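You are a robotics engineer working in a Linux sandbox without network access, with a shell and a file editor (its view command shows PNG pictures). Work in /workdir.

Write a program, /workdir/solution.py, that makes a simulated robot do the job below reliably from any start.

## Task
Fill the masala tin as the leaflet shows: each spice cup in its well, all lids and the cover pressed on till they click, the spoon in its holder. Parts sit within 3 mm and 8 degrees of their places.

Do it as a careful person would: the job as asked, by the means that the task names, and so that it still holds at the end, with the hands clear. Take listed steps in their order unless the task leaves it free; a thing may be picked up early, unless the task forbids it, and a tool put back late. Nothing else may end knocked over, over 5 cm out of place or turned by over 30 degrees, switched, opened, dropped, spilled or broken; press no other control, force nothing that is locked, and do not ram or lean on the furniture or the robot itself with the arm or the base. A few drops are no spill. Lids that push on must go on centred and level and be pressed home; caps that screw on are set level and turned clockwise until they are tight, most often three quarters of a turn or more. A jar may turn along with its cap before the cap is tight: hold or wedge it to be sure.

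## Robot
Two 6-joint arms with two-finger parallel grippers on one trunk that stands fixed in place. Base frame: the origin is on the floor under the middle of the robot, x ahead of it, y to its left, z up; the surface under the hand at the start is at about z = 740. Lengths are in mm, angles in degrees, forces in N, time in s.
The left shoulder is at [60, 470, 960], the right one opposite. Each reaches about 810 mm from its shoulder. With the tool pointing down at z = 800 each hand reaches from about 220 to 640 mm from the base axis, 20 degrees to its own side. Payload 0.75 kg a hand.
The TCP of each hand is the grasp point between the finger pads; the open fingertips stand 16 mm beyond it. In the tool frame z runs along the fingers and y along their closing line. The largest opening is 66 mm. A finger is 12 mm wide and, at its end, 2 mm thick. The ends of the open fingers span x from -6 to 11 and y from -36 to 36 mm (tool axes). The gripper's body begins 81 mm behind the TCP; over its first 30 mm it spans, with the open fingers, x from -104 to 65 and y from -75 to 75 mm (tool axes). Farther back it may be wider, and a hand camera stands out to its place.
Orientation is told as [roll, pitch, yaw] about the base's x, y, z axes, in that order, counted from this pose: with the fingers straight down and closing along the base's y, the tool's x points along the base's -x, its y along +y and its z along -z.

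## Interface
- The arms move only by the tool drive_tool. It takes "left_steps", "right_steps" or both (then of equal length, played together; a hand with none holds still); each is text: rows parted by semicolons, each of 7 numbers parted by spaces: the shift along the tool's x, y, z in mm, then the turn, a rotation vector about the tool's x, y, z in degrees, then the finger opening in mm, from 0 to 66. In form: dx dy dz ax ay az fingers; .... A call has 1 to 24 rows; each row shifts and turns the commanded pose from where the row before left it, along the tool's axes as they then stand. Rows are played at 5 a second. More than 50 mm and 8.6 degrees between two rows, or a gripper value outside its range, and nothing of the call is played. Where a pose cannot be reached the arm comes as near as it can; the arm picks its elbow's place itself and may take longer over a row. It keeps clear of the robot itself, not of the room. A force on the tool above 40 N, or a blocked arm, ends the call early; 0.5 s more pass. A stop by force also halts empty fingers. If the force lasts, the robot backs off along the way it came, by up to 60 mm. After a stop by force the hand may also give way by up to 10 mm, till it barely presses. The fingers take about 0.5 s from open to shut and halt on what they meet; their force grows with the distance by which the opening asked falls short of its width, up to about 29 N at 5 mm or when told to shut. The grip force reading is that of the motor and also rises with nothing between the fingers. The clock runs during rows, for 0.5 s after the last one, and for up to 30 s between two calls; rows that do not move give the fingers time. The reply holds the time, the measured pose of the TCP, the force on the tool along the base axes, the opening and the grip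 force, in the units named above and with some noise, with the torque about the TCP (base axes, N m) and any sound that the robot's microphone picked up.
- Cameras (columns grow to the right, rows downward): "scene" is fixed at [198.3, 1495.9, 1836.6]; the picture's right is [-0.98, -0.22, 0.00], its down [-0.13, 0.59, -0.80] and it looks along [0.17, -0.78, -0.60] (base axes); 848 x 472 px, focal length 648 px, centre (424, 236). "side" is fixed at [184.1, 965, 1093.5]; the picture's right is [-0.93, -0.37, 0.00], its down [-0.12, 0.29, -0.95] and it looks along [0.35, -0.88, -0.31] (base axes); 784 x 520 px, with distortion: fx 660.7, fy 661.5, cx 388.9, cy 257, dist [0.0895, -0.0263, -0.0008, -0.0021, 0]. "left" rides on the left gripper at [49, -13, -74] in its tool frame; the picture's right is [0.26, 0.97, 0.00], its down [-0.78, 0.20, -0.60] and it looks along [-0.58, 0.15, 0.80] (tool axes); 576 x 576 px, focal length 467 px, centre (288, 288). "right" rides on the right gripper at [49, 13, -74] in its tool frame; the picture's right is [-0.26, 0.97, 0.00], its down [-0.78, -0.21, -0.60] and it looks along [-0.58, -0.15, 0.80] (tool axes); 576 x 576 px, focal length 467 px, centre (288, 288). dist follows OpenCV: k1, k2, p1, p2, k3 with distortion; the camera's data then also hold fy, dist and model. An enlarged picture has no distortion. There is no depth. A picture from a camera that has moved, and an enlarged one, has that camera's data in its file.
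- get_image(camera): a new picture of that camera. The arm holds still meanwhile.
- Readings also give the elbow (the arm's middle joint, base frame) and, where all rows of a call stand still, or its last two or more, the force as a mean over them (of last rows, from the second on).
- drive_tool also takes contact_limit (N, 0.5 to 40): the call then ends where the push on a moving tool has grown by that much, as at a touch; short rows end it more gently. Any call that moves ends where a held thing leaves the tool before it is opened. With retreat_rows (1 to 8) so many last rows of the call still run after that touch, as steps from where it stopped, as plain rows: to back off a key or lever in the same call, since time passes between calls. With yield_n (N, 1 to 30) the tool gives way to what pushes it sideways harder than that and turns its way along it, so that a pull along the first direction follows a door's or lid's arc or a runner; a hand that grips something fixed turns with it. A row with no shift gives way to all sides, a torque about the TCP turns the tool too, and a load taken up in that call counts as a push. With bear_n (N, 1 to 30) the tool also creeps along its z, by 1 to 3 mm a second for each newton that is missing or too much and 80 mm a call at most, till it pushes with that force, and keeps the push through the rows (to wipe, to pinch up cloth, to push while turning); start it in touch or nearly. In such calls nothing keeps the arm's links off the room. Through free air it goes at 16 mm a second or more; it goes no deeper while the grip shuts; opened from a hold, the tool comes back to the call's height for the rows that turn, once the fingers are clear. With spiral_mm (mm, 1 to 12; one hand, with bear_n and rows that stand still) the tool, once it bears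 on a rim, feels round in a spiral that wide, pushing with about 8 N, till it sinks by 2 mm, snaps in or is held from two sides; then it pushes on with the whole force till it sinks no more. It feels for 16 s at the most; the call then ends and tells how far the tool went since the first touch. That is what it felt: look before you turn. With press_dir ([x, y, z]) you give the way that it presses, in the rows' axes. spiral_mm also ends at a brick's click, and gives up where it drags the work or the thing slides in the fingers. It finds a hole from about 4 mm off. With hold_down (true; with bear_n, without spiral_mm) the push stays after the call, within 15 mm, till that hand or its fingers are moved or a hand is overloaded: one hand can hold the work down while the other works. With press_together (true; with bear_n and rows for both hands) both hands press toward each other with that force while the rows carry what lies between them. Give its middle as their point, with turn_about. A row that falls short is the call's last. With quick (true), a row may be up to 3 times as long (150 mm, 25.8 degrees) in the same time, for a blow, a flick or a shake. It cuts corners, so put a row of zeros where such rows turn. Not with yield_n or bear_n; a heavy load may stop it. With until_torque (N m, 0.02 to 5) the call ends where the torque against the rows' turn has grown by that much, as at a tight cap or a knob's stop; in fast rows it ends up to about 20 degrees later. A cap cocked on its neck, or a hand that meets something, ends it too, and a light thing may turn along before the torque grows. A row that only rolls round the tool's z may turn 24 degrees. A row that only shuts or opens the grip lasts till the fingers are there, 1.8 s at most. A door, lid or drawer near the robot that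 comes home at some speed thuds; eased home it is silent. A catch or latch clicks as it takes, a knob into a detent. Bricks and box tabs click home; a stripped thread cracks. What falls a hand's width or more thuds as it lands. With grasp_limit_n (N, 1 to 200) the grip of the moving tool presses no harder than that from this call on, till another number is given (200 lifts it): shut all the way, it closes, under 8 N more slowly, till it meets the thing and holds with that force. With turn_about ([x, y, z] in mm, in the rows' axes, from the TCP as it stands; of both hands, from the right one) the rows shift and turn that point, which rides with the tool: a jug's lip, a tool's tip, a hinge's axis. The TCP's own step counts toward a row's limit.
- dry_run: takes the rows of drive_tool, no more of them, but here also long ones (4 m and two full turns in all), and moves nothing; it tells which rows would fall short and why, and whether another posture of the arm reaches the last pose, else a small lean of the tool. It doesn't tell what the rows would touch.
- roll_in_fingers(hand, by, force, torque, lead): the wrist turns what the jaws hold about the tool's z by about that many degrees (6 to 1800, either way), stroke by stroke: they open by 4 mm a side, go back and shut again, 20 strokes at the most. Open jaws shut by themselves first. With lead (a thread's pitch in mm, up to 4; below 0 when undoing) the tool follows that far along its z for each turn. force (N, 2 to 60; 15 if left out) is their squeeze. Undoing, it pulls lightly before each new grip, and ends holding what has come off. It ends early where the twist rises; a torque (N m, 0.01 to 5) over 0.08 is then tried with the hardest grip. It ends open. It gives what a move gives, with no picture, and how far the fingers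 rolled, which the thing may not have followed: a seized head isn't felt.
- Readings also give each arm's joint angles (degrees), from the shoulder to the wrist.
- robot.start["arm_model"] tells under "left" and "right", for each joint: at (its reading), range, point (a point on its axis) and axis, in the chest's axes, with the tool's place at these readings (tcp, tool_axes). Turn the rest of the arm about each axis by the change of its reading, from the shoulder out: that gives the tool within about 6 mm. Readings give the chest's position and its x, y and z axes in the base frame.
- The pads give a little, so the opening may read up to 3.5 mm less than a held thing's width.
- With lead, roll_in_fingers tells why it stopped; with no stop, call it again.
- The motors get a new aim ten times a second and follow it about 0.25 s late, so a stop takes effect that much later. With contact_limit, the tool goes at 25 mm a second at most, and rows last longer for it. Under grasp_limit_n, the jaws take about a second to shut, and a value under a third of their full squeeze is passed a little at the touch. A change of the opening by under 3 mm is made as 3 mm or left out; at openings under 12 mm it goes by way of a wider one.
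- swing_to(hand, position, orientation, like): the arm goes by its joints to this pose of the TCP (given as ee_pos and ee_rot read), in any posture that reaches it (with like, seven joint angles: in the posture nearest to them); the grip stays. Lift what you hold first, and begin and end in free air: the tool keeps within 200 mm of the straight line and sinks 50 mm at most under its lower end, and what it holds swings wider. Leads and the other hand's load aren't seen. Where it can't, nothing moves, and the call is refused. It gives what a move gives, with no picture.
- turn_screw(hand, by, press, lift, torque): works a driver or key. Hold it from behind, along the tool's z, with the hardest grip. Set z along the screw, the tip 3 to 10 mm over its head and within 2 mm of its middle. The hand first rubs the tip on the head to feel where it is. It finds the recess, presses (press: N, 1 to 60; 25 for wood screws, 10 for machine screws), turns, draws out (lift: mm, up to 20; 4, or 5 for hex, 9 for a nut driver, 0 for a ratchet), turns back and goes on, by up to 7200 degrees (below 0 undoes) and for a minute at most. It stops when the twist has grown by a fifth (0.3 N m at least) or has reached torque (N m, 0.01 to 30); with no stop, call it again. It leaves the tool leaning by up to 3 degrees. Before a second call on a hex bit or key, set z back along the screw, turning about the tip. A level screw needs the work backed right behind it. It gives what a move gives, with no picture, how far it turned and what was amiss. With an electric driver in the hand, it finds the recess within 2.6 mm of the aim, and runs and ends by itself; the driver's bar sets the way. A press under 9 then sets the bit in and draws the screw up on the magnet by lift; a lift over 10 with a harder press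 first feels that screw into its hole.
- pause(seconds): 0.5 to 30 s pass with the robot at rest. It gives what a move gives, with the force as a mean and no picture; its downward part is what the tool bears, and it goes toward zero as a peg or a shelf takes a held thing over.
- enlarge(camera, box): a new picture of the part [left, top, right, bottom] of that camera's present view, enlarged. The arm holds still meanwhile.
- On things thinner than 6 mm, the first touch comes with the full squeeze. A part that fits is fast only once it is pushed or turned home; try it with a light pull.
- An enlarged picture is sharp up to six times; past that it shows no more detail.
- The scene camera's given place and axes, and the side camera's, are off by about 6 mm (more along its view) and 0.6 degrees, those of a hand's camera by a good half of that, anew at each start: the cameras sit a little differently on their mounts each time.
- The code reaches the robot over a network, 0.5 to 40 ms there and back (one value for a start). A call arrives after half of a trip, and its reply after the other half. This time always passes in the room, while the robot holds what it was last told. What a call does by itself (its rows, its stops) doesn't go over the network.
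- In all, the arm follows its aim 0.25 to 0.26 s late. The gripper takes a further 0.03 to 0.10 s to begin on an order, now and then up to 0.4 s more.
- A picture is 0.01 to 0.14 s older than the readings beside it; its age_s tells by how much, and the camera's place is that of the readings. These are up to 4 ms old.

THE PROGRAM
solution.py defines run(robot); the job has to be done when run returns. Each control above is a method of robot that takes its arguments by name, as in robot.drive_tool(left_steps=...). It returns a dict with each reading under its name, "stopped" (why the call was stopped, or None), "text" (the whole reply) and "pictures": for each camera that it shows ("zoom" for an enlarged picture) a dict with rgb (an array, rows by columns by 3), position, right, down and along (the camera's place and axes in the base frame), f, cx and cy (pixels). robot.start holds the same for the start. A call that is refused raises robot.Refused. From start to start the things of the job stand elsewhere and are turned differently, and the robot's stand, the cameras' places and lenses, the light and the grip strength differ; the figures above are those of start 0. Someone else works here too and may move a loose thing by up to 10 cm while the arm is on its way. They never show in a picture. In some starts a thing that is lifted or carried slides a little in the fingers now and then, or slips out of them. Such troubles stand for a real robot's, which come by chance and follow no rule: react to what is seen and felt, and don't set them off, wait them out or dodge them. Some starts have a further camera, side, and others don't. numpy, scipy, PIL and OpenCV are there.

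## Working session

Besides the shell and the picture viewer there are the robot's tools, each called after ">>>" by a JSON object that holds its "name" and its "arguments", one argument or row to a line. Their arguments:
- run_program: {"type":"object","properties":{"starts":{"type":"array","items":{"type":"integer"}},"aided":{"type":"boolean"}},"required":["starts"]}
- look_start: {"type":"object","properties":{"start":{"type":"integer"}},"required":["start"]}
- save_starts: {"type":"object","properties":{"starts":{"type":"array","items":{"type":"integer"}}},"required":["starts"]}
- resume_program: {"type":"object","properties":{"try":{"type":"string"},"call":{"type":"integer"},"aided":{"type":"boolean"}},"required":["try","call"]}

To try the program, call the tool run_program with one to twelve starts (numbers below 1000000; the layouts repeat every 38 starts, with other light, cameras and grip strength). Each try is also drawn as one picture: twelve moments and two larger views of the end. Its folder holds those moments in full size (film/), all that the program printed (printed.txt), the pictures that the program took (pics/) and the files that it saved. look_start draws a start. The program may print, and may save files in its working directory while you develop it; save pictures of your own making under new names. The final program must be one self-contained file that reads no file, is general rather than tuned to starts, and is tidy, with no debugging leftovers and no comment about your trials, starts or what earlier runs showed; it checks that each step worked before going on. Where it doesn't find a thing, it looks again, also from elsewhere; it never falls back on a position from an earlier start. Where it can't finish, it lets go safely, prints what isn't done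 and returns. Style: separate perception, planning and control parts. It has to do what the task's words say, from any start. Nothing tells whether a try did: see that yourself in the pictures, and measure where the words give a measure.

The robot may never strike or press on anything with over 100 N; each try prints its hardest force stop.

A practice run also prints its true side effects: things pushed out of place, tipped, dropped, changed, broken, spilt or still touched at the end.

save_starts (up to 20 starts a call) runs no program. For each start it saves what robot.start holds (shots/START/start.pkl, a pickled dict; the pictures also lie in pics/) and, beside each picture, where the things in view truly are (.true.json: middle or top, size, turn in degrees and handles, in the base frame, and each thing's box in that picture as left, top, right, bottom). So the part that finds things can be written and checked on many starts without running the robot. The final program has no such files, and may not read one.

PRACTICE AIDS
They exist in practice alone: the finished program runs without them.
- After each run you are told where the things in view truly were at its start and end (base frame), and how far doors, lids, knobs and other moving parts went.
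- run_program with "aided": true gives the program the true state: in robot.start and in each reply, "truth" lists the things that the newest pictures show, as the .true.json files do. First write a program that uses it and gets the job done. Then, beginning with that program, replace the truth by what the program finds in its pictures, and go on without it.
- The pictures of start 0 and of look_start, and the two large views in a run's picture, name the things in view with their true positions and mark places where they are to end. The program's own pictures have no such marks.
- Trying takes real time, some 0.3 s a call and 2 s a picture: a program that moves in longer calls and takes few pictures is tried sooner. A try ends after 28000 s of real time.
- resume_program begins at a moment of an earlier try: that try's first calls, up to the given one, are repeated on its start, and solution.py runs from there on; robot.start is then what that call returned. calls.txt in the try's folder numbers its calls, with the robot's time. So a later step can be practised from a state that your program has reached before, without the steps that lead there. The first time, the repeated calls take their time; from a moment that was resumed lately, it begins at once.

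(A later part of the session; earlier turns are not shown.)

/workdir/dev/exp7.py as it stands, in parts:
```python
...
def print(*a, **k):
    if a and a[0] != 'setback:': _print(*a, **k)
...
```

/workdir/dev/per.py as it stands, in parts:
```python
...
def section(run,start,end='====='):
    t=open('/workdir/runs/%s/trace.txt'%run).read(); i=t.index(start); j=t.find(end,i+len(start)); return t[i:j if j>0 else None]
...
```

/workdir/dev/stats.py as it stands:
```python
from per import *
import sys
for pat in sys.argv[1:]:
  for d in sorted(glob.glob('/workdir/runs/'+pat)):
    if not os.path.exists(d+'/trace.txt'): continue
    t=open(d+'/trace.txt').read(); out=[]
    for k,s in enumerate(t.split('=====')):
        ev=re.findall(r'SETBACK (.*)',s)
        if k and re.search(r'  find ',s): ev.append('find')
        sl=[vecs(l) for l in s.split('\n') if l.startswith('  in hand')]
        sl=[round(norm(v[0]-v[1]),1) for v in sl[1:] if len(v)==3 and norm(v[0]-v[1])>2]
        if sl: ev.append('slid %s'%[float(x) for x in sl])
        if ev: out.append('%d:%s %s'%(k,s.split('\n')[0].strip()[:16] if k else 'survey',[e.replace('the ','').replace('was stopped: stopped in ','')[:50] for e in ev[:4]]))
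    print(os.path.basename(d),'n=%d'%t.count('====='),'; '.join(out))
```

>>> {"name": "run_program", "arguments": {
  "starts": [114,115,116,117,118,119,120,121,122,123,124,125],
  "aided": true
}}

```text
start 114: the program ran to its end; ended at 640 s after 497 calls; force stops 0; side effects: none; picture: runs/025_start114/film.png
truly, at the start (base frame, mm): round spice tin middle [523.0, 49.0, 772.0], turned 3.0 degrees; cardamom cup middle [413.0, 315.0, 766.0], turned -90.0 degrees; turmeric cup middle [292.0, 197.0, 766.0], turned -93.0 degrees; chilli cup middle [501.0, 431.0, 766.0], turned 91.0 degrees; rock salt cup middle [324.0, 497.0, 758.0], turned -2.0 degrees; mustard seed cup middle [413.0, 230.0, 766.0], turned -90.0 degrees; rose petal cup middle [329.0, 315.0, 766.0], turned -90.0 degrees; cumin cup middle [413.0, 400.0, 766.0], turned -90.0 degrees; brass spice spoon middle [581.0, 230.0, 787.0], turned -90.0 degrees; clear cup lid middle [507.0, 333.0, 759.0], turned -145.0 degrees; clear cup lid middle [500.0, 250.0, 759.0], turned -98.0 degrees; clear cup lid middle [600.0, 400.0, 759.0], turned -30.0 degrees; clear cup lid middle [735.0, 305.0, 751.0], turned -92.0 degrees; clear cup lid middle [344.0, -137.0, 757.0], turned -158.0 degrees; clear cup lid middle [297.0, -273.0, 759.0], turned 11.0 degrees; clear cup lid middle [285.0, -385.0, 758.0], turned -120.0 degrees
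truly, at the end (base frame, mm): round spice tin middle [362.0, 31.0, 772.0], turned 5.0 degrees; cardamom cup middle [348.0, 29.0, 762.0], turned -100.0 degrees; turmeric cup middle [400.0, 66.0, 762.0], turned -105.0 degrees; chilli cup middle [344.0, 92.0, 762.0], turned -41.0 degrees; rock salt cup middle [293.0, 56.0, 762.0], turned -56.0 degrees; mustard seed cup middle [298.0, -6.0, 762.0], turned -159.0 degrees; rose petal cup middle [354.0, -31.0, 762.0], turned 44.0 degrees; cumin cup middle [404.0, 3.0, 762.0], turned 119.0 degrees; brass spice spoon middle [465.0, 39.0, 787.0], turned 4.0 degrees; clear cup lid middle [298.0, -6.0, 785.0], turned -61.0 degrees; clear cup lid middle [344.0, 92.0, 785.0], turned 176.0 degrees; clear cup lid middle [293.0, 56.0, 785.0], turned -124.0 degrees; clear cup lid middle [348.0, 29.0, 785.0], turned -169.0 degrees; clear cup lid middle [354.0, -31.0, 785.0], turned -150.0 degrees; clear cup lid middle [404.0, 3.0, 785.0], turned 117.0 degrees; clear cup lid middle [400.0, 66.0, 785.0], turned 74.0 degrees
The tin is filled and closed.

start 115: the program ran to its end; ended at 660 s after 498 calls; force stops 0; side effects: none; picture: runs/025_start115/film.png
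truly, at the start (base frame, mm): round spice tin middle [497.0, -63.0, 772.0], turned -99.0 degrees; cardamom cup middle [335.0, 397.0, 758.0], turned 7.0 degrees; turmeric cup middle [283.0, 123.0, 765.0], turned -16.0 degrees; chilli cup middle [555.0, 360.0, 763.0], turned -151.0 degrees; rock salt cup middle [452.0, 395.0, 758.0], turned -94.0 degrees; mustard seed cup middle [413.0, 130.0, 766.0], turned -90.0 degrees; rose petal cup middle [392.0, 226.0, 766.0], turned -96.0 degrees; cumin cup middle [300.0, 256.0, 766.0], turned 98.0 degrees; brass spice spoon middle [581.0, 130.0, 787.0], turned -90.0 degrees; clear cup lid middle [505.0, 255.0, 759.0], turned 5.0 degrees; clear cup lid middle [497.0, 130.0, 759.0], turned 90.0 degrees; clear cup lid middle [693.0, 291.0, 751.0], turned 53.0 degrees; clear cup lid middle [581.0, 215.0, 759.0], turned 90.0 degrees; clear cup lid middle [333.0, -263.0, 759.0], turned -119.0 degrees; clear cup lid middle [323.0, -388.0, 759.0], turned 93.0 degrees; clear cup lid middle [292.0, -477.0, 759.0], turned -18.0 degrees
truly, at the end (base frame, mm): round spice tin middle [345.0, -41.0, 772.0], turned -99.0 degrees; cardamom cup middle [347.0, -27.0, 762.0], turned 49.0 degrees; turmeric cup middle [370.0, -85.0, 762.0], turned 75.0 degrees; chilli cup middle [409.0, -37.0, 762.0], turned 95.0 degrees; rock salt cup middle [386.0, 20.0, 762.0], turned 120.0 degrees; mustard seed cup middle [325.0, 29.0, 762.0], turned 143.0 degrees; rose petal cup middle [287.0, -19.0, 762.0], turned -135.0 degrees; cumin cup middle [308.0, -76.0, 762.0], turned 129.0 degrees; brass spice spoon middle [329.0, -143.0, 787.0], turned -98.0 degrees; clear cup lid middle [287.0, -19.0, 785.0], turned 42.0 degrees; clear cup lid middle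 [325.0, 29.0, 785.0], turned 47.0 degrees; clear cup lid middle [386.0, 20.0, 785.0], turned 136.0 degrees; clear cup lid middle [347.0, -27.0, 785.0], turned 87.0 degrees; clear cup lid middle [308.0, -76.0, 785.0], turned -106.0 degrees; clear cup lid middle [370.0, -85.0, 785.0], turned -176.0 degrees; clear cup lid middle [409.0, -37.0, 785.0], turned 130.0 degrees
The tin is filled and closed.

start 116: the program ran to its end; ended at 1008 s after 910 calls; force stops 0; side effects: none; picture: runs/025_start116/film.png
truly, at the start (base frame, mm): round spice tin middle [493.0, 21.0, 772.0], turned -79.0 degrees; cardamom cup middle [413.0, 315.0, 766.0], turned -90.0 degrees; turmeric cup middle [318.0, 173.0, 764.0], turned 85.0 degrees; chilli cup middle [313.0, 401.0, 766.0], turned 47.0 degrees; rock salt cup middle [372.0, 500.0, 758.0], turned -145.0 degrees; mustard seed cup middle [413.0, 230.0, 766.0], turned -90.0 degrees; rose petal cup middle [340.0, 302.0, 766.0], turned 165.0 degrees; cumin cup middle [413.0, 400.0, 766.0], turned -90.0 degrees; brass spice spoon middle [581.0, 230.0, 787.0], turned -90.0 degrees; clear cup lid middle [503.0, 503.0, 751.0], turned -152.0 degrees; clear cup lid middle [490.0, 244.0, 759.0], turned -104.0 degrees; clear cup lid middle [617.0, 419.0, 759.0], turned -105.0 degrees; clear cup lid middle [731.0, 338.0, 751.0], turned 106.0 degrees; clear cup lid middle [327.0, -172.0, 759.0], turned -149.0 degrees; clear cup lid middle [327.0, -439.0, 751.0], turned 91.0 degrees; clear cup lid middle [300.0, -354.0, 759.0], turned 151.0 degrees
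truly, at the end (base frame, mm): round spice tin middle [340.0, 18.0, 772.0], turned -78.0 degrees; cardamom cup middle [338.0, 30.0, 762.0], turned -81.0 degrees; turmeric cup middle [379.0, -16.0, 762.0], turned 121.0 degrees; chilli cup middle [398.0, 43.0, 762.0], turned -110.0 degrees; rock salt cup middle [357.0, 89.0, 762.0], turned 44.0 degrees; mustard seed cup middle [297.0, 77.0, 762.0], turned 118.0 degrees; rose petal cup middle [278.0, 18.0, 762.0], turned 110.0 degrees; cumin cup middle [318.0, -27.0, 762.0], turned -21.0 degrees; brass spice spoon middle [581.0, 230.0, 787.0], turned -90.0 degrees; clear cup lid middle [338.0, 30.0, 785.0], turned 145.0 degrees; clear cup lid middle [353.0, 85.0, 789.0], turned 64.0 degrees; clear cup lid middle [617.0, 419.0, 759.0], turned -105.0 degrees; clear cup lid middle [731.0, 338.0, 751.0], turned 106.0 degrees; clear cup lid middle [327.0, -172.0, 759.0], turned -149.0 degrees; clear cup lid middle [327.0, -439.0, 751.0], turned 91.0 degrees; clear cup lid middle [300.0, -354.0, 759.0], turned 151.0 degrees
setback: the lid did not click
setback: the lid did not click
setback: the lid did not click
setback: the lid did not click
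setback: the lid did not click
setback: the lid did not click
setback: the lid did not click
setback: the lid did not click
setback: the lid did not click
Giving up: the lid did not click
Not done: lid, lid, lid, lid, lid, lid, cover, spoon

start 117: the program ran to its end; ended at 648 s after 491 calls; force stops 0; side effects: none; picture: runs/025_start117/film.png
truly, at the start (base frame, mm): round spice tin middle [502.0, 99.0, 772.0], turned -174.0 degrees; cardamom cup middle [450.0, 408.0, 766.0], turned 147.0 degrees; turmeric cup middle [340.0, 272.0, 766.0], turned 104.0 degrees; chilli cup middle [424.0, 509.0, 763.0], turned 98.0 degrees; rock salt cup middle [329.0, 450.0, 766.0], turned -90.0 degrees; mustard seed cup middle [413.0, 280.0, 766.0], turned -90.0 degrees; rose petal cup middle [329.0, 365.0, 766.0], turned -90.0 degrees; cumin cup middle [319.0, 557.0, 758.0], turned 74.0 degrees; brass spice spoon middle [581.0, 280.0, 787.0], turned -90.0 degrees; clear cup lid middle [528.0, 555.0, 751.0], turned 150.0 degrees; clear cup lid middle [500.0, 314.0, 759.0], turned -13.0 degrees; clear cup lid middle [607.0, 453.0, 759.0], turned 111.0 degrees; clear cup lid middle [744.0, 329.0, 751.0], turned 168.0 degrees; clear cup lid middle [418.0, -94.0, 757.0], turned -164.0 degrees; clear cup lid middle [319.0, -226.0, 759.0], turned 86.0 degrees; clear cup lid middle [325.0, -331.0, 759.0], turned -157.0 degrees
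truly, at the end (base frame, mm): round spice tin middle [503.0, 98.0, 772.0], turned -173.0 degrees; cardamom cup middle [516.0, 100.0, 762.0], turned 170.0 degrees; turmeric cup middle [468.0, 62.0, 762.0], turned 113.0 degrees; chilli cup middle [523.0, 39.0, 762.0], turned -92.0 degrees; rock salt cup middle [573.0, 76.0, 762.0], turned 12.0 degrees; mustard seed cup middle [566.0, 136.0, 762.0], turned -170.0 degrees; rose petal cup middle [509.0, 161.0, 762.0], turned -135.0 degrees; cumin cup middle [460.0, 123.0, 762.0], turned 22.0 degrees; brass spice spoon middle [401.0, 86.0, 787.0], turned -172.0 degrees; clear cup lid middle [516.0, 100.0, 785.0], turned 74.0 degrees; clear cup lid middle [566.0, 136.0, 785.0], turned -52.0 degrees; clear cup lid middle [460.0, 123.0, 785.0], turned 90.0 degrees; clear cup lid middle [573.0, 76.0, 785.0], turned 104.0 degrees; clear cup lid middle [509.0, 161.0, 785.0], turned -169.0 degrees; clear cup lid middle [468.0, 62.0, 785.0], turned 1.0 degrees; clear cup lid middle [523.0, 39.0, 785.0], turned 118.0 degrees
The tin is filled and closed.

start 118: the program ran to its end; ended at 670 s after 504 calls; force stops 0; side effects: none; picture: runs/025_start118/film.png
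truly, at the start (base frame, mm): round spice tin middle [572.0, 44.0, 772.0], turned -88.0 degrees; cardamom cup middle [513.0, 365.0, 766.0], turned -90.0 degrees; turmeric cup middle [429.0, 238.0, 766.0], turned -91.0 degrees; chilli cup middle [524.0, 548.0, 758.0], turned 153.0 degrees; rock salt cup middle [437.0, 502.0, 765.0], turned 107.0 degrees; mustard seed cup middle [513.0, 280.0, 766.0], turned -90.0 degrees; rose petal cup middle [429.0, 365.0, 766.0], turned -90.0 degrees; cumin cup middle [658.0, 550.0, 758.0], turned 9.0 degrees; brass spice spoon middle [681.0, 280.0, 787.0], turned -90.0 degrees; clear cup lid middle [525.0, 442.0, 759.0], turned 10.0 degrees; clear cup lid middle [605.0, 263.0, 759.0], turned 89.0 degrees; clear cup lid middle [630.0, 448.0, 759.0], turned -91.0 degrees; clear cup lid middle [657.0, 365.0, 759.0], turned 60.0 degrees; clear cup lid middle [445.0, -152.0, 759.0], turned 74.0 degrees; clear cup lid middle [431.0, -234.0, 759.0], turned 93.0 degrees; clear cup lid middle [401.0, -316.0, 759.0], turned 121.0 degrees
truly, at the end (base frame, mm): round spice tin middle [442.0, 23.0, 772.0], turned -85.0 degrees; cardamom cup middle [441.0, 36.0, 762.0], turned -120.0 degrees; turmeric cup middle [475.0, -14.0, 762.0], turned 157.0 degrees; chilli cup middle [502.0, 42.0, 762.0], turned 41.0 degrees; rock salt cup middle [466.0, 91.0, 762.0], turned -118.0 degrees; mustard seed cup middle [405.0, 87.0, 762.0], turned 162.0 degrees; rose petal cup middle [379.0, 31.0, 762.0], turned -127.0 degrees; cumin cup middle [414.0, -20.0, 762.0], turned -86.0 degrees; brass spice spoon middle [450.0, -80.0, 787.0], turned -81.0 degrees; clear cup lid middle [405.0, 87.0, 785.0], turned -80.0 degrees; clear cup lid middle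 [441.0, 36.0, 785.0], turned 37.0 degrees; clear cup lid middle [466.0, 91.0, 785.0], turned -131.0 degrees; clear cup lid middle [502.0, 42.0, 785.0], turned 42.0 degrees; clear cup lid middle [379.0, 31.0, 785.0], turned -17.0 degrees; clear cup lid middle [414.0, -20.0, 785.0], turned 64.0 degrees; clear cup lid middle [475.0, -14.0, 785.0], turned -79.0 degrees
setback: the spoon is not home
The tin is filled and closed.

start 119: the program ran to its end; ended at 650 s after 484 calls; force stops 0; side effects: none; picture: runs/025_start119/film.png
truly, at the start (base frame, mm): round spice tin middle [488.0, -26.0, 772.0], turned 28.0 degrees; cardamom cup middle [413.0, 265.0, 766.0], turned -90.0 degrees; turmeric cup middle [276.0, 172.0, 763.0], turned 20.0 degrees; chilli cup middle [497.0, 350.0, 766.0], turned -90.0 degrees; rock salt cup middle [303.0, 403.0, 765.0], turned 7.0 degrees; mustard seed cup middle [413.0, 180.0, 766.0], turned -90.0 degrees; rose petal cup middle [540.0, 456.0, 758.0], turned 9.0 degrees; cumin cup middle [406.0, 441.0, 758.0], turned 81.0 degrees; brass spice spoon middle [581.0, 180.0, 787.0], turned -90.0 degrees; clear cup lid middle [497.0, 265.0, 759.0], turned 90.0 degrees; clear cup lid middle [279.0, 277.0, 756.0], turned 48.0 degrees; clear cup lid middle [732.0, 248.0, 751.0], turned 58.0 degrees; clear cup lid middle [523.0, 186.0, 759.0], turned 156.0 degrees; clear cup lid middle [335.0, -210.0, 759.0], turned -172.0 degrees; clear cup lid middle [285.0, -296.0, 758.0], turned -26.0 degrees; clear cup lid middle [329.0, -410.0, 759.0], turned 90.0 degrees
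truly, at the end (base frame, mm): round spice tin middle [360.0, 30.0, 772.0], turned 30.0 degrees; cardamom cup middle [349.0, 23.0, 762.0], turned -104.0 degrees; turmeric cup middle [380.0, 77.0, 762.0], turned -119.0 degrees; chilli cup middle [319.0, 77.0, 762.0], turned -172.0 degrees; rock salt cup middle [287.0, 25.0, 762.0], turned -48.0 degrees; mustard seed cup middle [318.0, -30.0, 762.0], turned -149.0 degrees; rose petal cup middle [379.0, -30.0, 762.0], turned -117.0 degrees; cumin cup middle [410.0, 23.0, 762.0], turned -49.0 degrees; brass spice spoon middle [450.0, 81.0, 787.0], turned 30.0 degrees; clear cup lid middle [318.0, -30.0, 785.0], turned -160.0 degrees; clear cup lid middle [380.0, 77.0, 785.0], turned -66.0 degrees; clear cup lid middle [349.0, 23.0, 785.0], turned -65.0 degrees; clear cup lid middle [319.0, 77.0, 785.0], turned 95.0 degrees; clear cup lid middle [379.0, -30.0, 785.0], turned -110.0 degrees; clear cup lid middle [410.0, 23.0, 785.0], turned 141.0 degrees; clear cup lid middle [287.0, 25.0, 785.0], turned 76.0 degrees
setback: the mustard cup is no longer under the hand
The tin is filled and closed.

start 120: the program ran to its end; ended at 644 s after 483 calls; force stops 0; side effects: none; picture: runs/025_start120/film.png
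truly, at the start (base frame, mm): round spice tin middle [449.0, 0.0, 772.0], turned -84.0 degrees; cardamom cup middle [492.0, 499.0, 758.0], turned -167.0 degrees; turmeric cup middle [300.0, 213.0, 766.0], turned -52.0 degrees; chilli cup middle [311.0, 502.0, 758.0], turned 120.0 degrees; rock salt cup middle [298.0, 386.0, 766.0], turned 176.0 degrees; mustard seed cup middle [399.0, 209.0, 766.0], turned -64.0 degrees; rose petal cup middle [410.0, 330.0, 766.0], turned -174.0 degrees; cumin cup middle [414.0, 467.0, 762.0], turned 90.0 degrees; brass spice spoon middle [581.0, 230.0, 787.0], turned -90.0 degrees; clear cup lid middle [497.0, 315.0, 759.0], turned 90.0 degrees; clear cup lid middle [493.0, 168.0, 755.0], turned -4.0 degrees; clear cup lid middle [697.0, 418.0, 751.0], turned 100.0 degrees; clear cup lid middle [673.0, 322.0, 751.0], turned 104.0 degrees; clear cup lid middle [298.0, -184.0, 759.0], turned -48.0 degrees; clear cup lid middle [301.0, -284.0, 759.0], turned 90.0 degrees; clear cup lid middle [306.0, -405.0, 759.0], turned -108.0 degrees
truly, at the end (base frame, mm): round spice tin middle [350.0, 15.0, 772.0], turned -83.0 degrees; cardamom cup middle [349.0, 27.0, 762.0], turned 84.0 degrees; turmeric cup middle [386.0, -21.0, 762.0], turned 72.0 degrees; chilli cup middle [410.0, 35.0, 762.0], turned -45.0 degrees; rock salt cup middle [371.0, 84.0, 762.0], turned 47.0 degrees; mustard seed cup middle [312.0, 76.0, 762.0], turned 175.0 degrees; rose petal cup middle [288.0, 20.0, 762.0], turned 152.0 degrees; cumin cup middle [325.0, -29.0, 762.0], turned 81.0 degrees; brass spice spoon middle [363.0, -87.0, 787.0], turned -83.0 degrees; clear cup lid middle [349.0, 27.0, 785.0], turned 89.0 degrees; clear cup lid middle [312.0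, 76.0, 785.0], turned 15.0 degrees; clear cup lid middle [410.0, 35.0, 785.0], turned 85.0 degrees; clear cup lid middle [371.0, 84.0, 785.0], turned -134.0 degrees; clear cup lid middle [325.0, -29.0, 785.0], turned -115.0 degrees; clear cup lid middle [288.0, 20.0, 785.0], turned 59.0 degrees; clear cup lid middle [386.0, -21.0, 785.0], turned 13.0 degrees
The tin is filled and closed.

start 121: the program ran to its end; ended at 944 s after 748 calls; force stops 0; side effects: none; picture: runs/025_start121/film.png
truly, at the start (base frame, mm): round spice tin middle [416.0, 67.0, 772.0], turned -178.0 degrees; cardamom cup middle [413.0, 315.0, 766.0], turned -90.0 degrees; turmeric cup middle [340.0, 256.0, 766.0], turned -96.0 degrees; chilli cup middle [497.0, 400.0, 766.0], turned -90.0 degrees; rock salt cup middle [388.0, 452.0, 765.0], turned 56.0 degrees; mustard seed cup middle [413.0, 230.0, 766.0], turned -90.0 degrees; rose petal cup middle [331.0, 343.0, 766.0], turned 9.0 degrees; cumin cup middle [590.0, 500.0, 758.0], turned -39.0 degrees; brass spice spoon middle [581.0, 230.0, 787.0], turned -90.0 degrees; clear cup lid middle [497.0, 315.0, 759.0], turned 90.0 degrees; clear cup lid middle [497.0, 230.0, 759.0], turned 90.0 degrees; clear cup lid middle [610.0, 404.0, 759.0], turned 175.0 degrees; clear cup lid middle [704.0, 291.0, 751.0], turned 49.0 degrees; clear cup lid middle [301.0, -214.0, 759.0], turned -22.0 degrees; clear cup lid middle [312.0, -292.0, 759.0], turned 90.0 degrees; clear cup lid middle [319.0, -409.0, 759.0], turned -84.0 degrees
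truly, at the end (base frame, mm): round spice tin middle [365.0, -46.0, 772.0], turned -180.0 degrees; cardamom cup middle [379.0, -46.0, 762.0], turned 177.0 degrees; turmeric cup middle [325.0, -76.0, 762.0], turned -18.0 degrees; chilli cup middle [379.0, -108.0, 762.0], turned 115.0 degrees; rock salt cup middle [431.0, -77.0, 762.0], turned -71.0 degrees; mustard seed cup middle [432.0, -15.0, 762.0], turned 147.0 degrees; rose petal cup middle [379.0, 16.0, 762.0], turned -42.0 degrees; cumin cup middle [326.0, -15.0, 762.0], turned 115.0 degrees; brass spice spoon middle [262.0, -46.0, 787.0], turned 179.0 degrees; clear cup lid middle [379.0, -46.0, 785.0], turned -5.0 degrees; clear cup lid middle [432.0, -15.0, 785.0], turned -69.0 degrees; clear cup lid middle [379.0, 16.0, 785.0], turned 41.0 degrees; clear cup lid middle [431.0, -77.0, 785.0], turned 163.0 degrees; clear cup lid middle [325.0, -76.0, 785.0], turned -42.0 degrees; clear cup lid middle [379.0, -108.0, 785.0], turned 146.0 degrees; clear cup lid middle [326.0, -15.0, 785.0], turned -113.0 degrees
setback: the chilli cup is no longer under the hand
setback: the left arm was stopped: stopped in row 6 (left hand): the held thing left the tool; the commanded pose is now the measured one
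setback: the lid does not come to rest over its seat
setback: the lid did not click
The tin is filled and closed.

start 122: the program ran to its end; ended at 668 s after 495 calls; force stops 0; side effects: none; picture: runs/025_start122/film.png
truly, at the start (base frame, mm): round spice tin middle [547.0, -105.0, 772.0], turned -179.0 degrees; cardamom cup middle [421.0, 295.0, 766.0], turned 102.0 degrees; turmeric cup middle [379.0, 130.0, 766.0], turned -90.0 degrees; chilli cup middle [558.0, 276.0, 766.0], turned 174.0 degrees; rock salt cup middle [636.0, 390.0, 758.0], turned -177.0 degrees; mustard seed cup middle [461.0, 147.0, 766.0], turned -168.0 degrees; rose petal cup middle [379.0, 215.0, 766.0], turned -90.0 degrees; cumin cup middle [530.0, 391.0, 758.0], turned -155.0 degrees; brass spice spoon middle [631.0, 130.0, 787.0], turned -90.0 degrees; clear cup lid middle [376.0, 388.0, 751.0], turned 10.0 degrees; clear cup lid middle [547.0, 130.0, 759.0], turned 90.0 degrees; clear cup lid middle [631.0, 300.0, 759.0], turned 90.0 degrees; clear cup lid middle [631.0, 215.0, 759.0], turned 90.0 degrees; clear cup lid middle [357.0, -270.0, 759.0], turned -23.0 degrees; clear cup lid middle [361.0, -388.0, 759.0], turned 157.0 degrees; clear cup lid middle [364.0, -479.0, 759.0], turned -153.0 degrees
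truly, at the end (base frame, mm): round spice tin middle [379.0, -21.0, 772.0], turned -178.0 degrees; cardamom cup middle [391.0, -22.0, 762.0], turned 113.0 degrees; turmeric cup middle [340.0, -53.0, 762.0], turned 18.0 degrees; chilli cup middle [394.0, -83.0, 762.0], turned -17.0 degrees; rock salt cup middle [445.0, -50.0, 762.0], turned -163.0 degrees; mustard seed cup middle [444.0, 11.0, 762.0], turned 113.0 degrees; rose petal cup middle [390.0, 41.0, 762.0], turned -171.0 degrees; cumin cup middle [338.0, 9.0, 762.0], turned -120.0 degrees; brass spice spoon middle [276.0, -25.0, 787.0], turned -177.0 degrees; clear cup lid middle [338.0, 9.0, 785.0], turned 33.0 degrees; clear cup lid middle [390.0, 41.0, 785.0], turned 41.0 degrees; clear cup lid middle [391.0, -22.0, 785.0], turned 55.0 degrees; clear cup lid middle [444.0, 11.0, 785.0], turned 146.0 degrees; clear cup lid middle [340.0, -53.0, 785.0], turned -25.0 degrees; clear cup lid middle [394.0, -83.0, 785.0], turned -134.0 degrees; clear cup lid middle [445.0, -50.0, 785.0], turned -24.0 degrees
setback: the cumin cup is no longer under the hand
The tin is filled and closed.

start 123: the program ran to its end; ended at 695 s after 513 calls; force stops 0; side effects: none; picture: runs/025_start123/film.png
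truly, at the start (base frame, mm): round spice tin middle [480.0, -11.0, 772.0], turned 172.0 degrees; cardamom cup middle [363.0, 312.0, 766.0], turned -59.0 degrees; turmeric cup middle [300.0, 170.0, 763.0], turned 61.0 degrees; chilli cup middle [479.0, 490.0, 758.0], turned 177.0 degrees; rock salt cup middle [581.0, 489.0, 758.0], turned -154.0 degrees; mustard seed cup middle [413.0, 230.0, 766.0], turned -90.0 degrees; rose petal cup middle [302.0, 485.0, 758.0], turned 138.0 degrees; cumin cup middle [396.0, 497.0, 758.0], turned -158.0 degrees; brass spice spoon middle [581.0, 230.0, 787.0], turned -90.0 degrees; clear cup lid middle [500.0, 350.0, 759.0], turned -91.0 degrees; clear cup lid middle [497.0, 230.0, 759.0], turned 90.0 degrees; clear cup lid middle [717.0, 302.0, 751.0], turned -11.0 degrees; clear cup lid middle [618.0, 293.0, 759.0], turned -6.0 degrees; clear cup lid middle [330.0, -209.0, 759.0], turned 84.0 degrees; clear cup lid middle [304.0, -351.0, 759.0], turned -86.0 degrees; clear cup lid middle [300.0, -434.0, 756.0], turned 92.0 degrees
truly, at the end (base frame, mm): round spice tin middle [330.0, 26.0, 772.0], turned 170.0 degrees; cardamom cup middle [343.0, 24.0, 762.0], turned -79.0 degrees; turmeric cup middle [286.0, 2.0, 762.0], turned -6.0 degrees; chilli cup middle [333.0, -36.0, 762.0], turned 24.0 degrees; rock salt cup middle [390.0, -15.0, 762.0], turned -151.0 degrees; mustard seed cup middle [401.0, 46.0, 762.0], turned -84.0 degrees; rose petal cup middle [354.0, 84.0, 762.0], turned 5.0 degrees; cumin cup middle [295.0, 63.0, 762.0], turned 98.0 degrees; brass spice spoon middle [229.0, 44.0, 787.0], turned 167.0 degrees; clear cup lid middle [401.0, 46.0, 785.0], turned -159.0 degrees; clear cup lid middle [343.0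, 24.0, 785.0], turned 34.0 degrees; clear cup lid middle [354.0, 84.0, 785.0], turned 46.0 degrees; clear cup lid middle [390.0, -15.0, 785.0], turned -71.0 degrees; clear cup lid middle [333.0, -36.0, 785.0], turned 116.0 degrees; clear cup lid middle [286.0, 2.0, 785.0], turned -96.0 degrees; clear cup lid middle [295.0, 63.0, 785.0], turned 92.0 degrees
The tin is filled and closed.

start 124: the program ran to its end; ended at 769 s after 634 calls; force stops 0; side effects: none; picture: runs/025_start124/film.png
truly, at the start (base frame, mm): round spice tin middle [514.0, 26.0, 772.0], turned 104.0 degrees; cardamom cup middle [413.0, 315.0, 766.0], turned -90.0 degrees; turmeric cup middle [299.0, 239.0, 766.0], turned 114.0 degrees; chilli cup middle [544.0, 492.0, 758.0], turned -125.0 degrees; rock salt cup middle [321.0, 430.0, 766.0], turned 17.0 degrees; mustard seed cup middle [383.0, 220.0, 766.0], turned 1.0 degrees; rose petal cup middle [329.0, 315.0, 766.0], turned -90.0 degrees; cumin cup middle [437.0, 407.0, 766.0], turned 24.0 degrees; brass spice spoon middle [581.0, 230.0, 787.0], turned -90.0 degrees; clear cup lid middle [497.0, 315.0, 759.0], turned 90.0 degrees; clear cup lid middle [497.0, 230.0, 759.0], turned 90.0 degrees; clear cup lid middle [694.0, 338.0, 751.0], turned 98.0 degrees; clear cup lid middle [706.0, 425.0, 751.0], turned 99.0 degrees; clear cup lid middle [285.0, -176.0, 758.0], turned -98.0 degrees; clear cup lid middle [329.0, -275.0, 759.0], turned 90.0 degrees; clear cup lid middle [299.0, -413.0, 757.0], turned 94.0 degrees
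truly, at the end (base frame, mm): round spice tin middle [343.0, 43.0, 772.0], turned 103.0 degrees; cardamom cup middle [347.0, 30.0, 762.0], turned -85.0 degrees; turmeric cup middle [304.0, 75.0, 762.0], turned 56.0 degrees; chilli cup middle [287.0, 15.0, 762.0], turned 95.0 degrees; rock salt cup middle [330.0, -29.0, 762.0], turned 93.0 degrees; mustard seed cup middle [389.0, -14.0, 762.0], turned 137.0 degrees; rose petal cup middle [407.0, 45.0, 762.0], turned 158.0 degrees; cumin cup middle [364.0, 89.0, 762.0], turned -45.0 degrees; brass spice spoon middle [319.0, 143.0, 787.0], turned 103.0 degrees; clear cup lid middle [364.0, 89.0, 785.0], turned 58.0 degrees; clear cup lid middle [304.0, 75.0, 785.0], turned 45.0 degrees; clear cup lid middle [407.0, 45.0, 785.0], turned 85.0 degrees; clear cup lid middle [287.0, 15.0, 785.0], turned -99.0 degrees; clear cup lid middle [347.0, 30.0, 785.0], turned -165.0 degrees; clear cup lid middle [330.0, -29.0, 785.0], turned 130.0 degrees; clear cup lid middle [389.0, -14.0, 785.0], turned -89.0 degrees
setback: the spoon is not home
setback: the spoon is not home
setback: the spoon is not home
setback: the tin is not where it was
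setback: the spoon is not home
setback: the tin is not where it was
The tin is filled and closed.

start 125: the program ran to its end; ended at 684 s after 529 calls; force stops 0; side effects: none; picture: runs/025_start125/film.png
truly, at the start (base frame, mm): round spice tin middle [445.0, -102.0, 772.0], turned -17.0 degrees; cardamom cup middle [563.0, 406.0, 758.0], turned 13.0 degrees; turmeric cup middle [316.0, 79.0, 765.0], turned 51.0 degrees; chilli cup middle [454.0, 297.0, 766.0], turned -163.0 degrees; rock salt cup middle [373.0, 226.0, 766.0], turned 9.0 degrees; mustard seed cup middle [413.0, 130.0, 766.0], turned -90.0 degrees; rose petal cup middle [309.0, 401.0, 758.0], turned 74.0 degrees; cumin cup middle [455.0, 396.0, 758.0], turned -170.0 degrees; brass spice spoon middle [581.0, 130.0, 787.0], turned -90.0 degrees; clear cup lid middle [497.0, 215.0, 759.0], turned 90.0 degrees; clear cup lid middle [497.0, 130.0, 759.0], turned 90.0 degrees; clear cup lid middle [581.0, 300.0, 759.0], turned 90.0 degrees; clear cup lid middle [678.0, 257.0, 751.0], turned 44.0 degrees; clear cup lid middle [329.0, -290.0, 759.0], turned 90.0 degrees; clear cup lid middle [470.0, -534.0, 751.0], turned -170.0 degrees; clear cup lid middle [292.0, -461.0, 759.0], turned 32.0 degrees
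truly, at the end (base frame, mm): round spice tin middle [351.0, -32.0, 772.0], turned -20.0 degrees; cardamom cup middle [338.0, -28.0, 762.0], turned -54.0 degrees; turmeric cup middle [400.0, -17.0, 762.0], turned 150.0 degrees; chilli cup middle [360.0, 30.0, 762.0], turned 44.0 degrees; rock salt cup middle [299.0, 20.0, 762.0], turned -81.0 degrees; mustard seed cup middle [278.0, -39.0, 762.0], turned 61.0 degrees; rose petal cup middle [318.0, -85.0, 762.0], turned 99.0 degrees; cumin cup middle [379.0, -74.0, 762.0], turned -98.0 degrees; brass spice spoon middle [447.0, -67.0, 787.0], turned -20.0 degrees; clear cup lid middle [338.0, -28.0, 785.0], turned 88.0 degrees; clear cup lid middle [360.0, 30.0, 785.0], turned 56.0 degrees; clear cup lid middle [299.0, 20.0, 785.0], turned 115.0 degrees; clear cup lid middle [400.0, -17.0, 785.0], turned 39.0 degrees; clear cup lid middle [318.0, -85.0, 785.0], turned 104.0 degrees; clear cup lid middle [278.0, -39.0, 785.0], turned 131.0 degrees; clear cup lid middle [379.0, -74.0, 785.0], turned 150.0 degrees
The tin is filled and closed.
```

```bash
cd /workdir/dev; python stats.py '025_*' | cut -c1-300; python - <<'E'
from per import *
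s=section('025_start116','===== rock salt'); print('\n'.join(l[:200] for l in s.split('\n') if not l.startswith('    ')))
s=section('025_start116','===== lid 3'); print('\n'.join([l[:200] for l in s.split('\n') if not l.startswith('    ')][:60]))
E
```

```text
025_start114 n=16 12:lid 6 ['find']
025_start115 n=16 
025_start116 n=9 3:chilli cup 2 ['slid [3.0]']; 9:lid 3 ['lid did not click', 'lid did not click', 'lid did not click', 'lid did not click']
025_start117 n=16 2:rock salt cup 3 ['slid [4.7]']
025_start118 n=16 16:spoon 0 ['spoon is not home']
025_start119 n=16 7:mustard cup 4 ['mustard cup is no longer under hand', 'find']
025_start120 n=16 
025_start121 n=16 3:chilli cup 2 ['chilli cup is no longer under hand', 'find']; 4:turmeric cup 1 ['left arm row 6 (left hand): held thing left tool; ', 'find']; 5:cumin cup 6 ['slid [5.9]']; 8:lid 0 ['lid does not come to rest over its seat']; 9:lid 3 ['lid did not click', 'slid [2.3]']
025_start122 n=16 5:cumin cup 6 ['cumin cup is no longer under hand', 'find']
025_start123 n=16 7:mustard cup 4 ['slid [3.5]']
025_start124 n=16 16:spoon 0 ['spoon is not home', 'spoon is not home', 'spoon is not home', 'tin is not where it was']
025_start125 n=16 16:spoon 0 ['slid [2.2]']
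===== rock salt cup 3
tin place [339.76  38.55 740.12] [346.  24. 740.] 45.32722758239496 45.64373795025635 531.067844186293 573.0051375293303
  view 42 l look_at<inspect<fetch<try_to_install
  locate rock salt cup (np.float64(0.78), array([370.86, 508.33, 776.69]), np.float64(0.7))
pick rock salt cup left 0.07 [-10.63  19.18 125.63  10.    41.02  46.2 ] lean 8 (-5, 6) True at [370.86 508.33 776.69] 1
  view 43 l grip<fetch<try_to_install<persist
  before grip 0.83 0.98 [ 0.95  0.21 -0.7 ] 0.3
  view 44 l check_load<lift<fetch<try_to_install
  in hand 0.67 0.71 0.83 [3.2  0.   5.05] [ 3.53 -0.41  5.27] [0.03 0.01 0.  ]
place rock salt cup [-0.01] [-32]
  view 45 l check_load<hover<set_down<fetch
  in hand 0.5 0.5 0.83 [ 3.53 -0.41  5.27] [ 3.44 -0.4   5.49] [ 0.12 -0.21  0.  ]
  tin 0.72 0.48 [337.87  34.65 739.86] -77.7 0.1
  hover 17 [ -2.95  -4.03 -79.76] 0.3
  view 46 l check_load<hover<set_down<fetch
  in hand 0.55 0.55 0.83 [ 3.53 -0.41  5.27] [ 3.46 -0.42  5.42] [ 0.11 -0.16  0.  ]
  tin 0.69 0.4 [338.    34.26 739.69] -77.6 0.1
  hover 17 [-0.55  0.33 -0.27] 0.1
  lowered [ 2.22 -0.1   8.08] [-1.2  3.5 13.3]
  view 47 l check_load<set_down<fetch<try_to_install
  in hand 0.37 0.61 0.84 [ 3.53 -0.41  5.27] [ 4.57 -0.31  4.45] [-0.69 -4.38 -0.  ]
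  sunk [-1.57  2.23 11.04] 4.3
  view 48 l check_load<hover<set_down<fetch
  in hand 0.53 0.54 0.83 [ 4.57 -0.31  4.45] [ 4.6  -0.27  4.52] [ 0.01 -0.31 -0.  ]
  tin 0.73 0.47 [338.48  35.2  739.56] -77.5 0.1
  hover 17 [ -1.19  -0.59 -81.58] 4.9
  view 49 l check_load<hover<set_down<fetch
  in hand 0.61 0.62 0.83 [ 4.57 -0.31  4.45] [ 4.62 -0.29  4.49] [ 0.03 -0.32  0.  ]
  tin 0.68 0.4 [337.84  34.72 739.91] -77.6 0.2
  hover 17 [-0.89 -0.6   0.21] 0.2
  lowered [ 2.06 -0.06  9.11] [-3.   3.8 15.3]
  view 50 l check_load<set_down<fetch<try_to_install
  in hand 0.59 0.62 0.83 [ 4.57 -0.31  4.45] [ 5.01 -0.32  4.43] [ 0.1  -2.15  0.  ]
  sunk [-0.67  1.97 11.1 ] 0.2
  view 51 l check_load<hover<set_down<fetch
  in hand 0.51 0.57 0.84 [ 4.57 -0.31  4.45] [ 5.   -0.25  4.64] [ 0.24 -2.53  0.  ]
  tin 0.71 0.47 [337.4   34.5  739.83] -77.7 0.1
  hover 17 [ -2.37  -2.74 -81.42] 4.4
  view 52 l check_load<hover<set_down<fetch
  in hand 0.59 0.64 0.83 [ 4.57 -0.31  4.45] [ 5.03 -0.31  4.57] [ 0.32 -2.48  0.  ]
  tin 0.67 0.4 [338.07  34.89 739.52] -77.7 0.3
  hover 17 [ 0.42  0.71 -0.07] 0.6
  lowered [-0.25 -0.45  9.92] [-5.8  8.4 17.9]
  view 53 l check_load<set_down<fetch<try_to_install
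  in hand 0.59 0.6 0.83 [ 4.57 -0.31  4.45] [ 4.92 -0.3   4.36] [-0.07 -0.84 -0.  ]
  sunk [ 0.46 -0.07 11.92] 0.1
  view 54 l check_load<hover<set_down<fetch
  in hand 0.55 0.56 0.83 [ 4.57 -0.31  4.45] [ 4.86 -0.25  4.58] [ 0.07 -0.91  0.  ]
  tin 0.73 0.47 [337.52  34.29 739.67] -77.7 0.0
  hover 17 [ -2.16  -2.87 -82.  ] 4.7
  view 55 l check_load<hover<set_down<fetch
  in hand 0.61 0.61 0.82 [ 4.57 -0.31  4.45] [ 4.88 -0.3   4.52] [ 0.15 -0.87  0.  ]
  tin 0.68 0.39 [338.07  34.12 739.82] -77.6 0.3
  hover 17 [0.8  0.27 0.76] 0.5
  lowered [ 0.12 -0.86  9.57] [-5.   8.1 16.2]
  view 56 l check_load<set_down<fetch<try_to_install
  in hand 0.6 0.6 0.83 [ 4.57 -0.31  4.45] [ 4.85 -0.26  4.45] [-0.13 -0.57 -0.  ]
  sunk [ 0.73  0.42 11.57] 0.2
  view 57 l look_at<inspect<try_to_install<persist
  locate rock salt cup (np.float64(0.57), array([356.86,  93.84, 779.75]), np.float64(0.6))
  tin 0.64 0.82 [337.73  34.91 739.89] -77.7 0.2
confirm rock salt cup [-0.41  0.5  -0.38] 0.8 77.7

===== lid 3
tin place [340.91  34.15 740.06] [346.  24. 740.] 44.016865224920735 45.55426580267024 531.067844186293 573.0051375293303
  view 128 l look_at<inspect<fetch<try_to_install
  locate lid (np.float64(0.72), array([493.55, 248.53, 757.36]), np.float64(0.6))
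pick lid left -0.04 [27.53 40.69 84.53  0.33 55.17 56.05] lean 0 (10.8, 8) True at [493.55 248.53 757.36] 1
  view 129 l grip<fetch<try_to_install<persist
  before grip 0.79 0.94 [ 0.56  2.12 -0.1 ] 0.3
  view 130 l check_load<lift<fetch<try_to_install
  in hand 0.75 0.77 0.62 [ 2.5  0.  18.8] [ 2.7  -0.32 18.86] [ 0.21 -0.22  0.  ]
place lid [-0.04] [-8]
  view 131 l check_load<hover<set_down<fetch
  in hand 0.86 0.86 0.5 [ 2.7  -0.32 18.86] [ 2.71 -0.36 18.97] [-0.02 -0.13 -0.  ]
  tin 0.69 0.49 [340.87  29.5  739.91] -77.8 0.2
  hover 11 [ -0.34  -3.64 -57.15] 0.4
  view 132 l check_load<hover<set_down<fetch
  in hand 0.88 0.89 0.5 [ 2.7  -0.32 18.86] [ 2.67 -0.34 19.  ] [ 0.01 -0.14  0.  ]
  tin 0.7 0.31 [340.88  28.91 739.63] -78.0 0.2
  hover 11 [-0.65 -0.66  2.32] 0.3
  lowered [ 2.45 -1.83  6.89] [-3.3  3.6 12.2]
  view 133 l check_load<set_down<fetch<try_to_install
  in hand 0.87 0.88 0.5 [ 2.7  -0.32 18.86] [ 2.63 -0.39 18.97] [-0.03 -0.24 -0.  ]
  sunk [2.01 2.31 6.89] 0.5
  view 134 l check_load<hover<set_down<fetch
  in hand 0.84 0.85 0.5 [ 2.7  -0.32 18.86] [ 2.65 -0.39 18.97] [-0.04 -0.22 -0.  ]
  tin 0.67 0.48 [340.66  29.13 740.24] -78.2 0.3
  hover 11 [ -0.88  -3.63 -55.55] 0.5
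  view 135 l check_load<hover<set_down<fetch
  in hand 0.88 0.89 0.5 [ 2.7  -0.32 18.86] [ 2.6  -0.38 19.03] [-0.01 -0.15 -0.  ]
  tin 0.71 0.31 [340.64  28.88 740.02] -78.2 0.2
  hover 11 [-0.11 -1.06  1.23] 0.1
  lowered [1.3  0.46 5.27] [-5.1  8.2 12.3]
  view 136 l check_load<set_down<fetch<try_to_install
  in hand 0.66 0.87 0.5 [ 2.7  -0.32 18.86] [ 1.64 -0.47 19.39] [-0.24 -2.13 -0.  ]
  sunk [0.69 1.16 4.74] 2.1
  view 137 l check_load<hover<set_down<fetch
  in hand 0.8 0.82 0.5 [ 1.64 -0.47 19.39] [ 1.55 -0.52 19.33] [-0.21 -1.23 -0.  ]
  tin 0.63 0.49 [340.6   29.97 739.58] -78.0 0.3
  hover 11 [ -2.04  -1.64 -56.73] 2.7
  view 138 l check_load<hover<set_down<fetch
  in hand 0.85 0.87 0.5 [ 1.64 -0.47 19.39] [ 1.57 -0.52 19.22] [-0.24 -1.25 -0.  ]
  tin 0.72 0.31 [340.81  29.13 739.96] -78.2 0.2
  hover 11 [ 0.51 -1.21  1.48] 0.3
  lowered [0.52 0.5  4.83] [-3.6  3.5 10. ]
  view 139 l check_load<set_down<fetch<try_to_install
  in hand 0.85 0.87 0.5 [ 1.64 -0.47 19.39] [ 1.58 -0.55 19.19] [-0.25 -1.26 -0.  ]
  sunk [-0.46  0.54  4.83] 0.2
  view 140 l check_load<hover<set_down<fetch
  in hand 0.79 0.81 0.5 [ 1.64 -0.47 19.39] [ 1.53 -0.53 19.34] [-0.22 -1.23 -0.  ]
  tin 0.64 0.49 [340.38  29.45 739.61] -78.0 0.3
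  hover 11 [ -0.77  -2.91 -57.8 ] 2.1
  view 141 l check_load<hover<set_down<fetch
  in hand 0.85 0.87 0.5 [ 1.64 -0.47 19.39] [ 1.57 -0.54 19.19] [-0.26 -1.28 -0.  ]
  tin 0.69 0.3 [340.67  29.08 739.92] -78.2 0.2
  hover 11 [ 1.41 -1.92  2.15] 0.5
  view 142 l check_load<hover<set_down<fetch
  in hand 0.84 0.85 0.5 [ 1.64 -0.47 19.39] [ 1.56 -0.54 19.24] [-0.23 -1.16 -0.  ]
  tin 0.71 0.31 [340.92  29.27 739.88] -78.1 0.2
  hover 11 [ 0.57  0.36 -0.86] 0.2
  lowered [ 1.34 -2.62  5.47] [-1.7  1.3  8.6]
  view 143 l check_load<set_down<fetch<try_to_install
```

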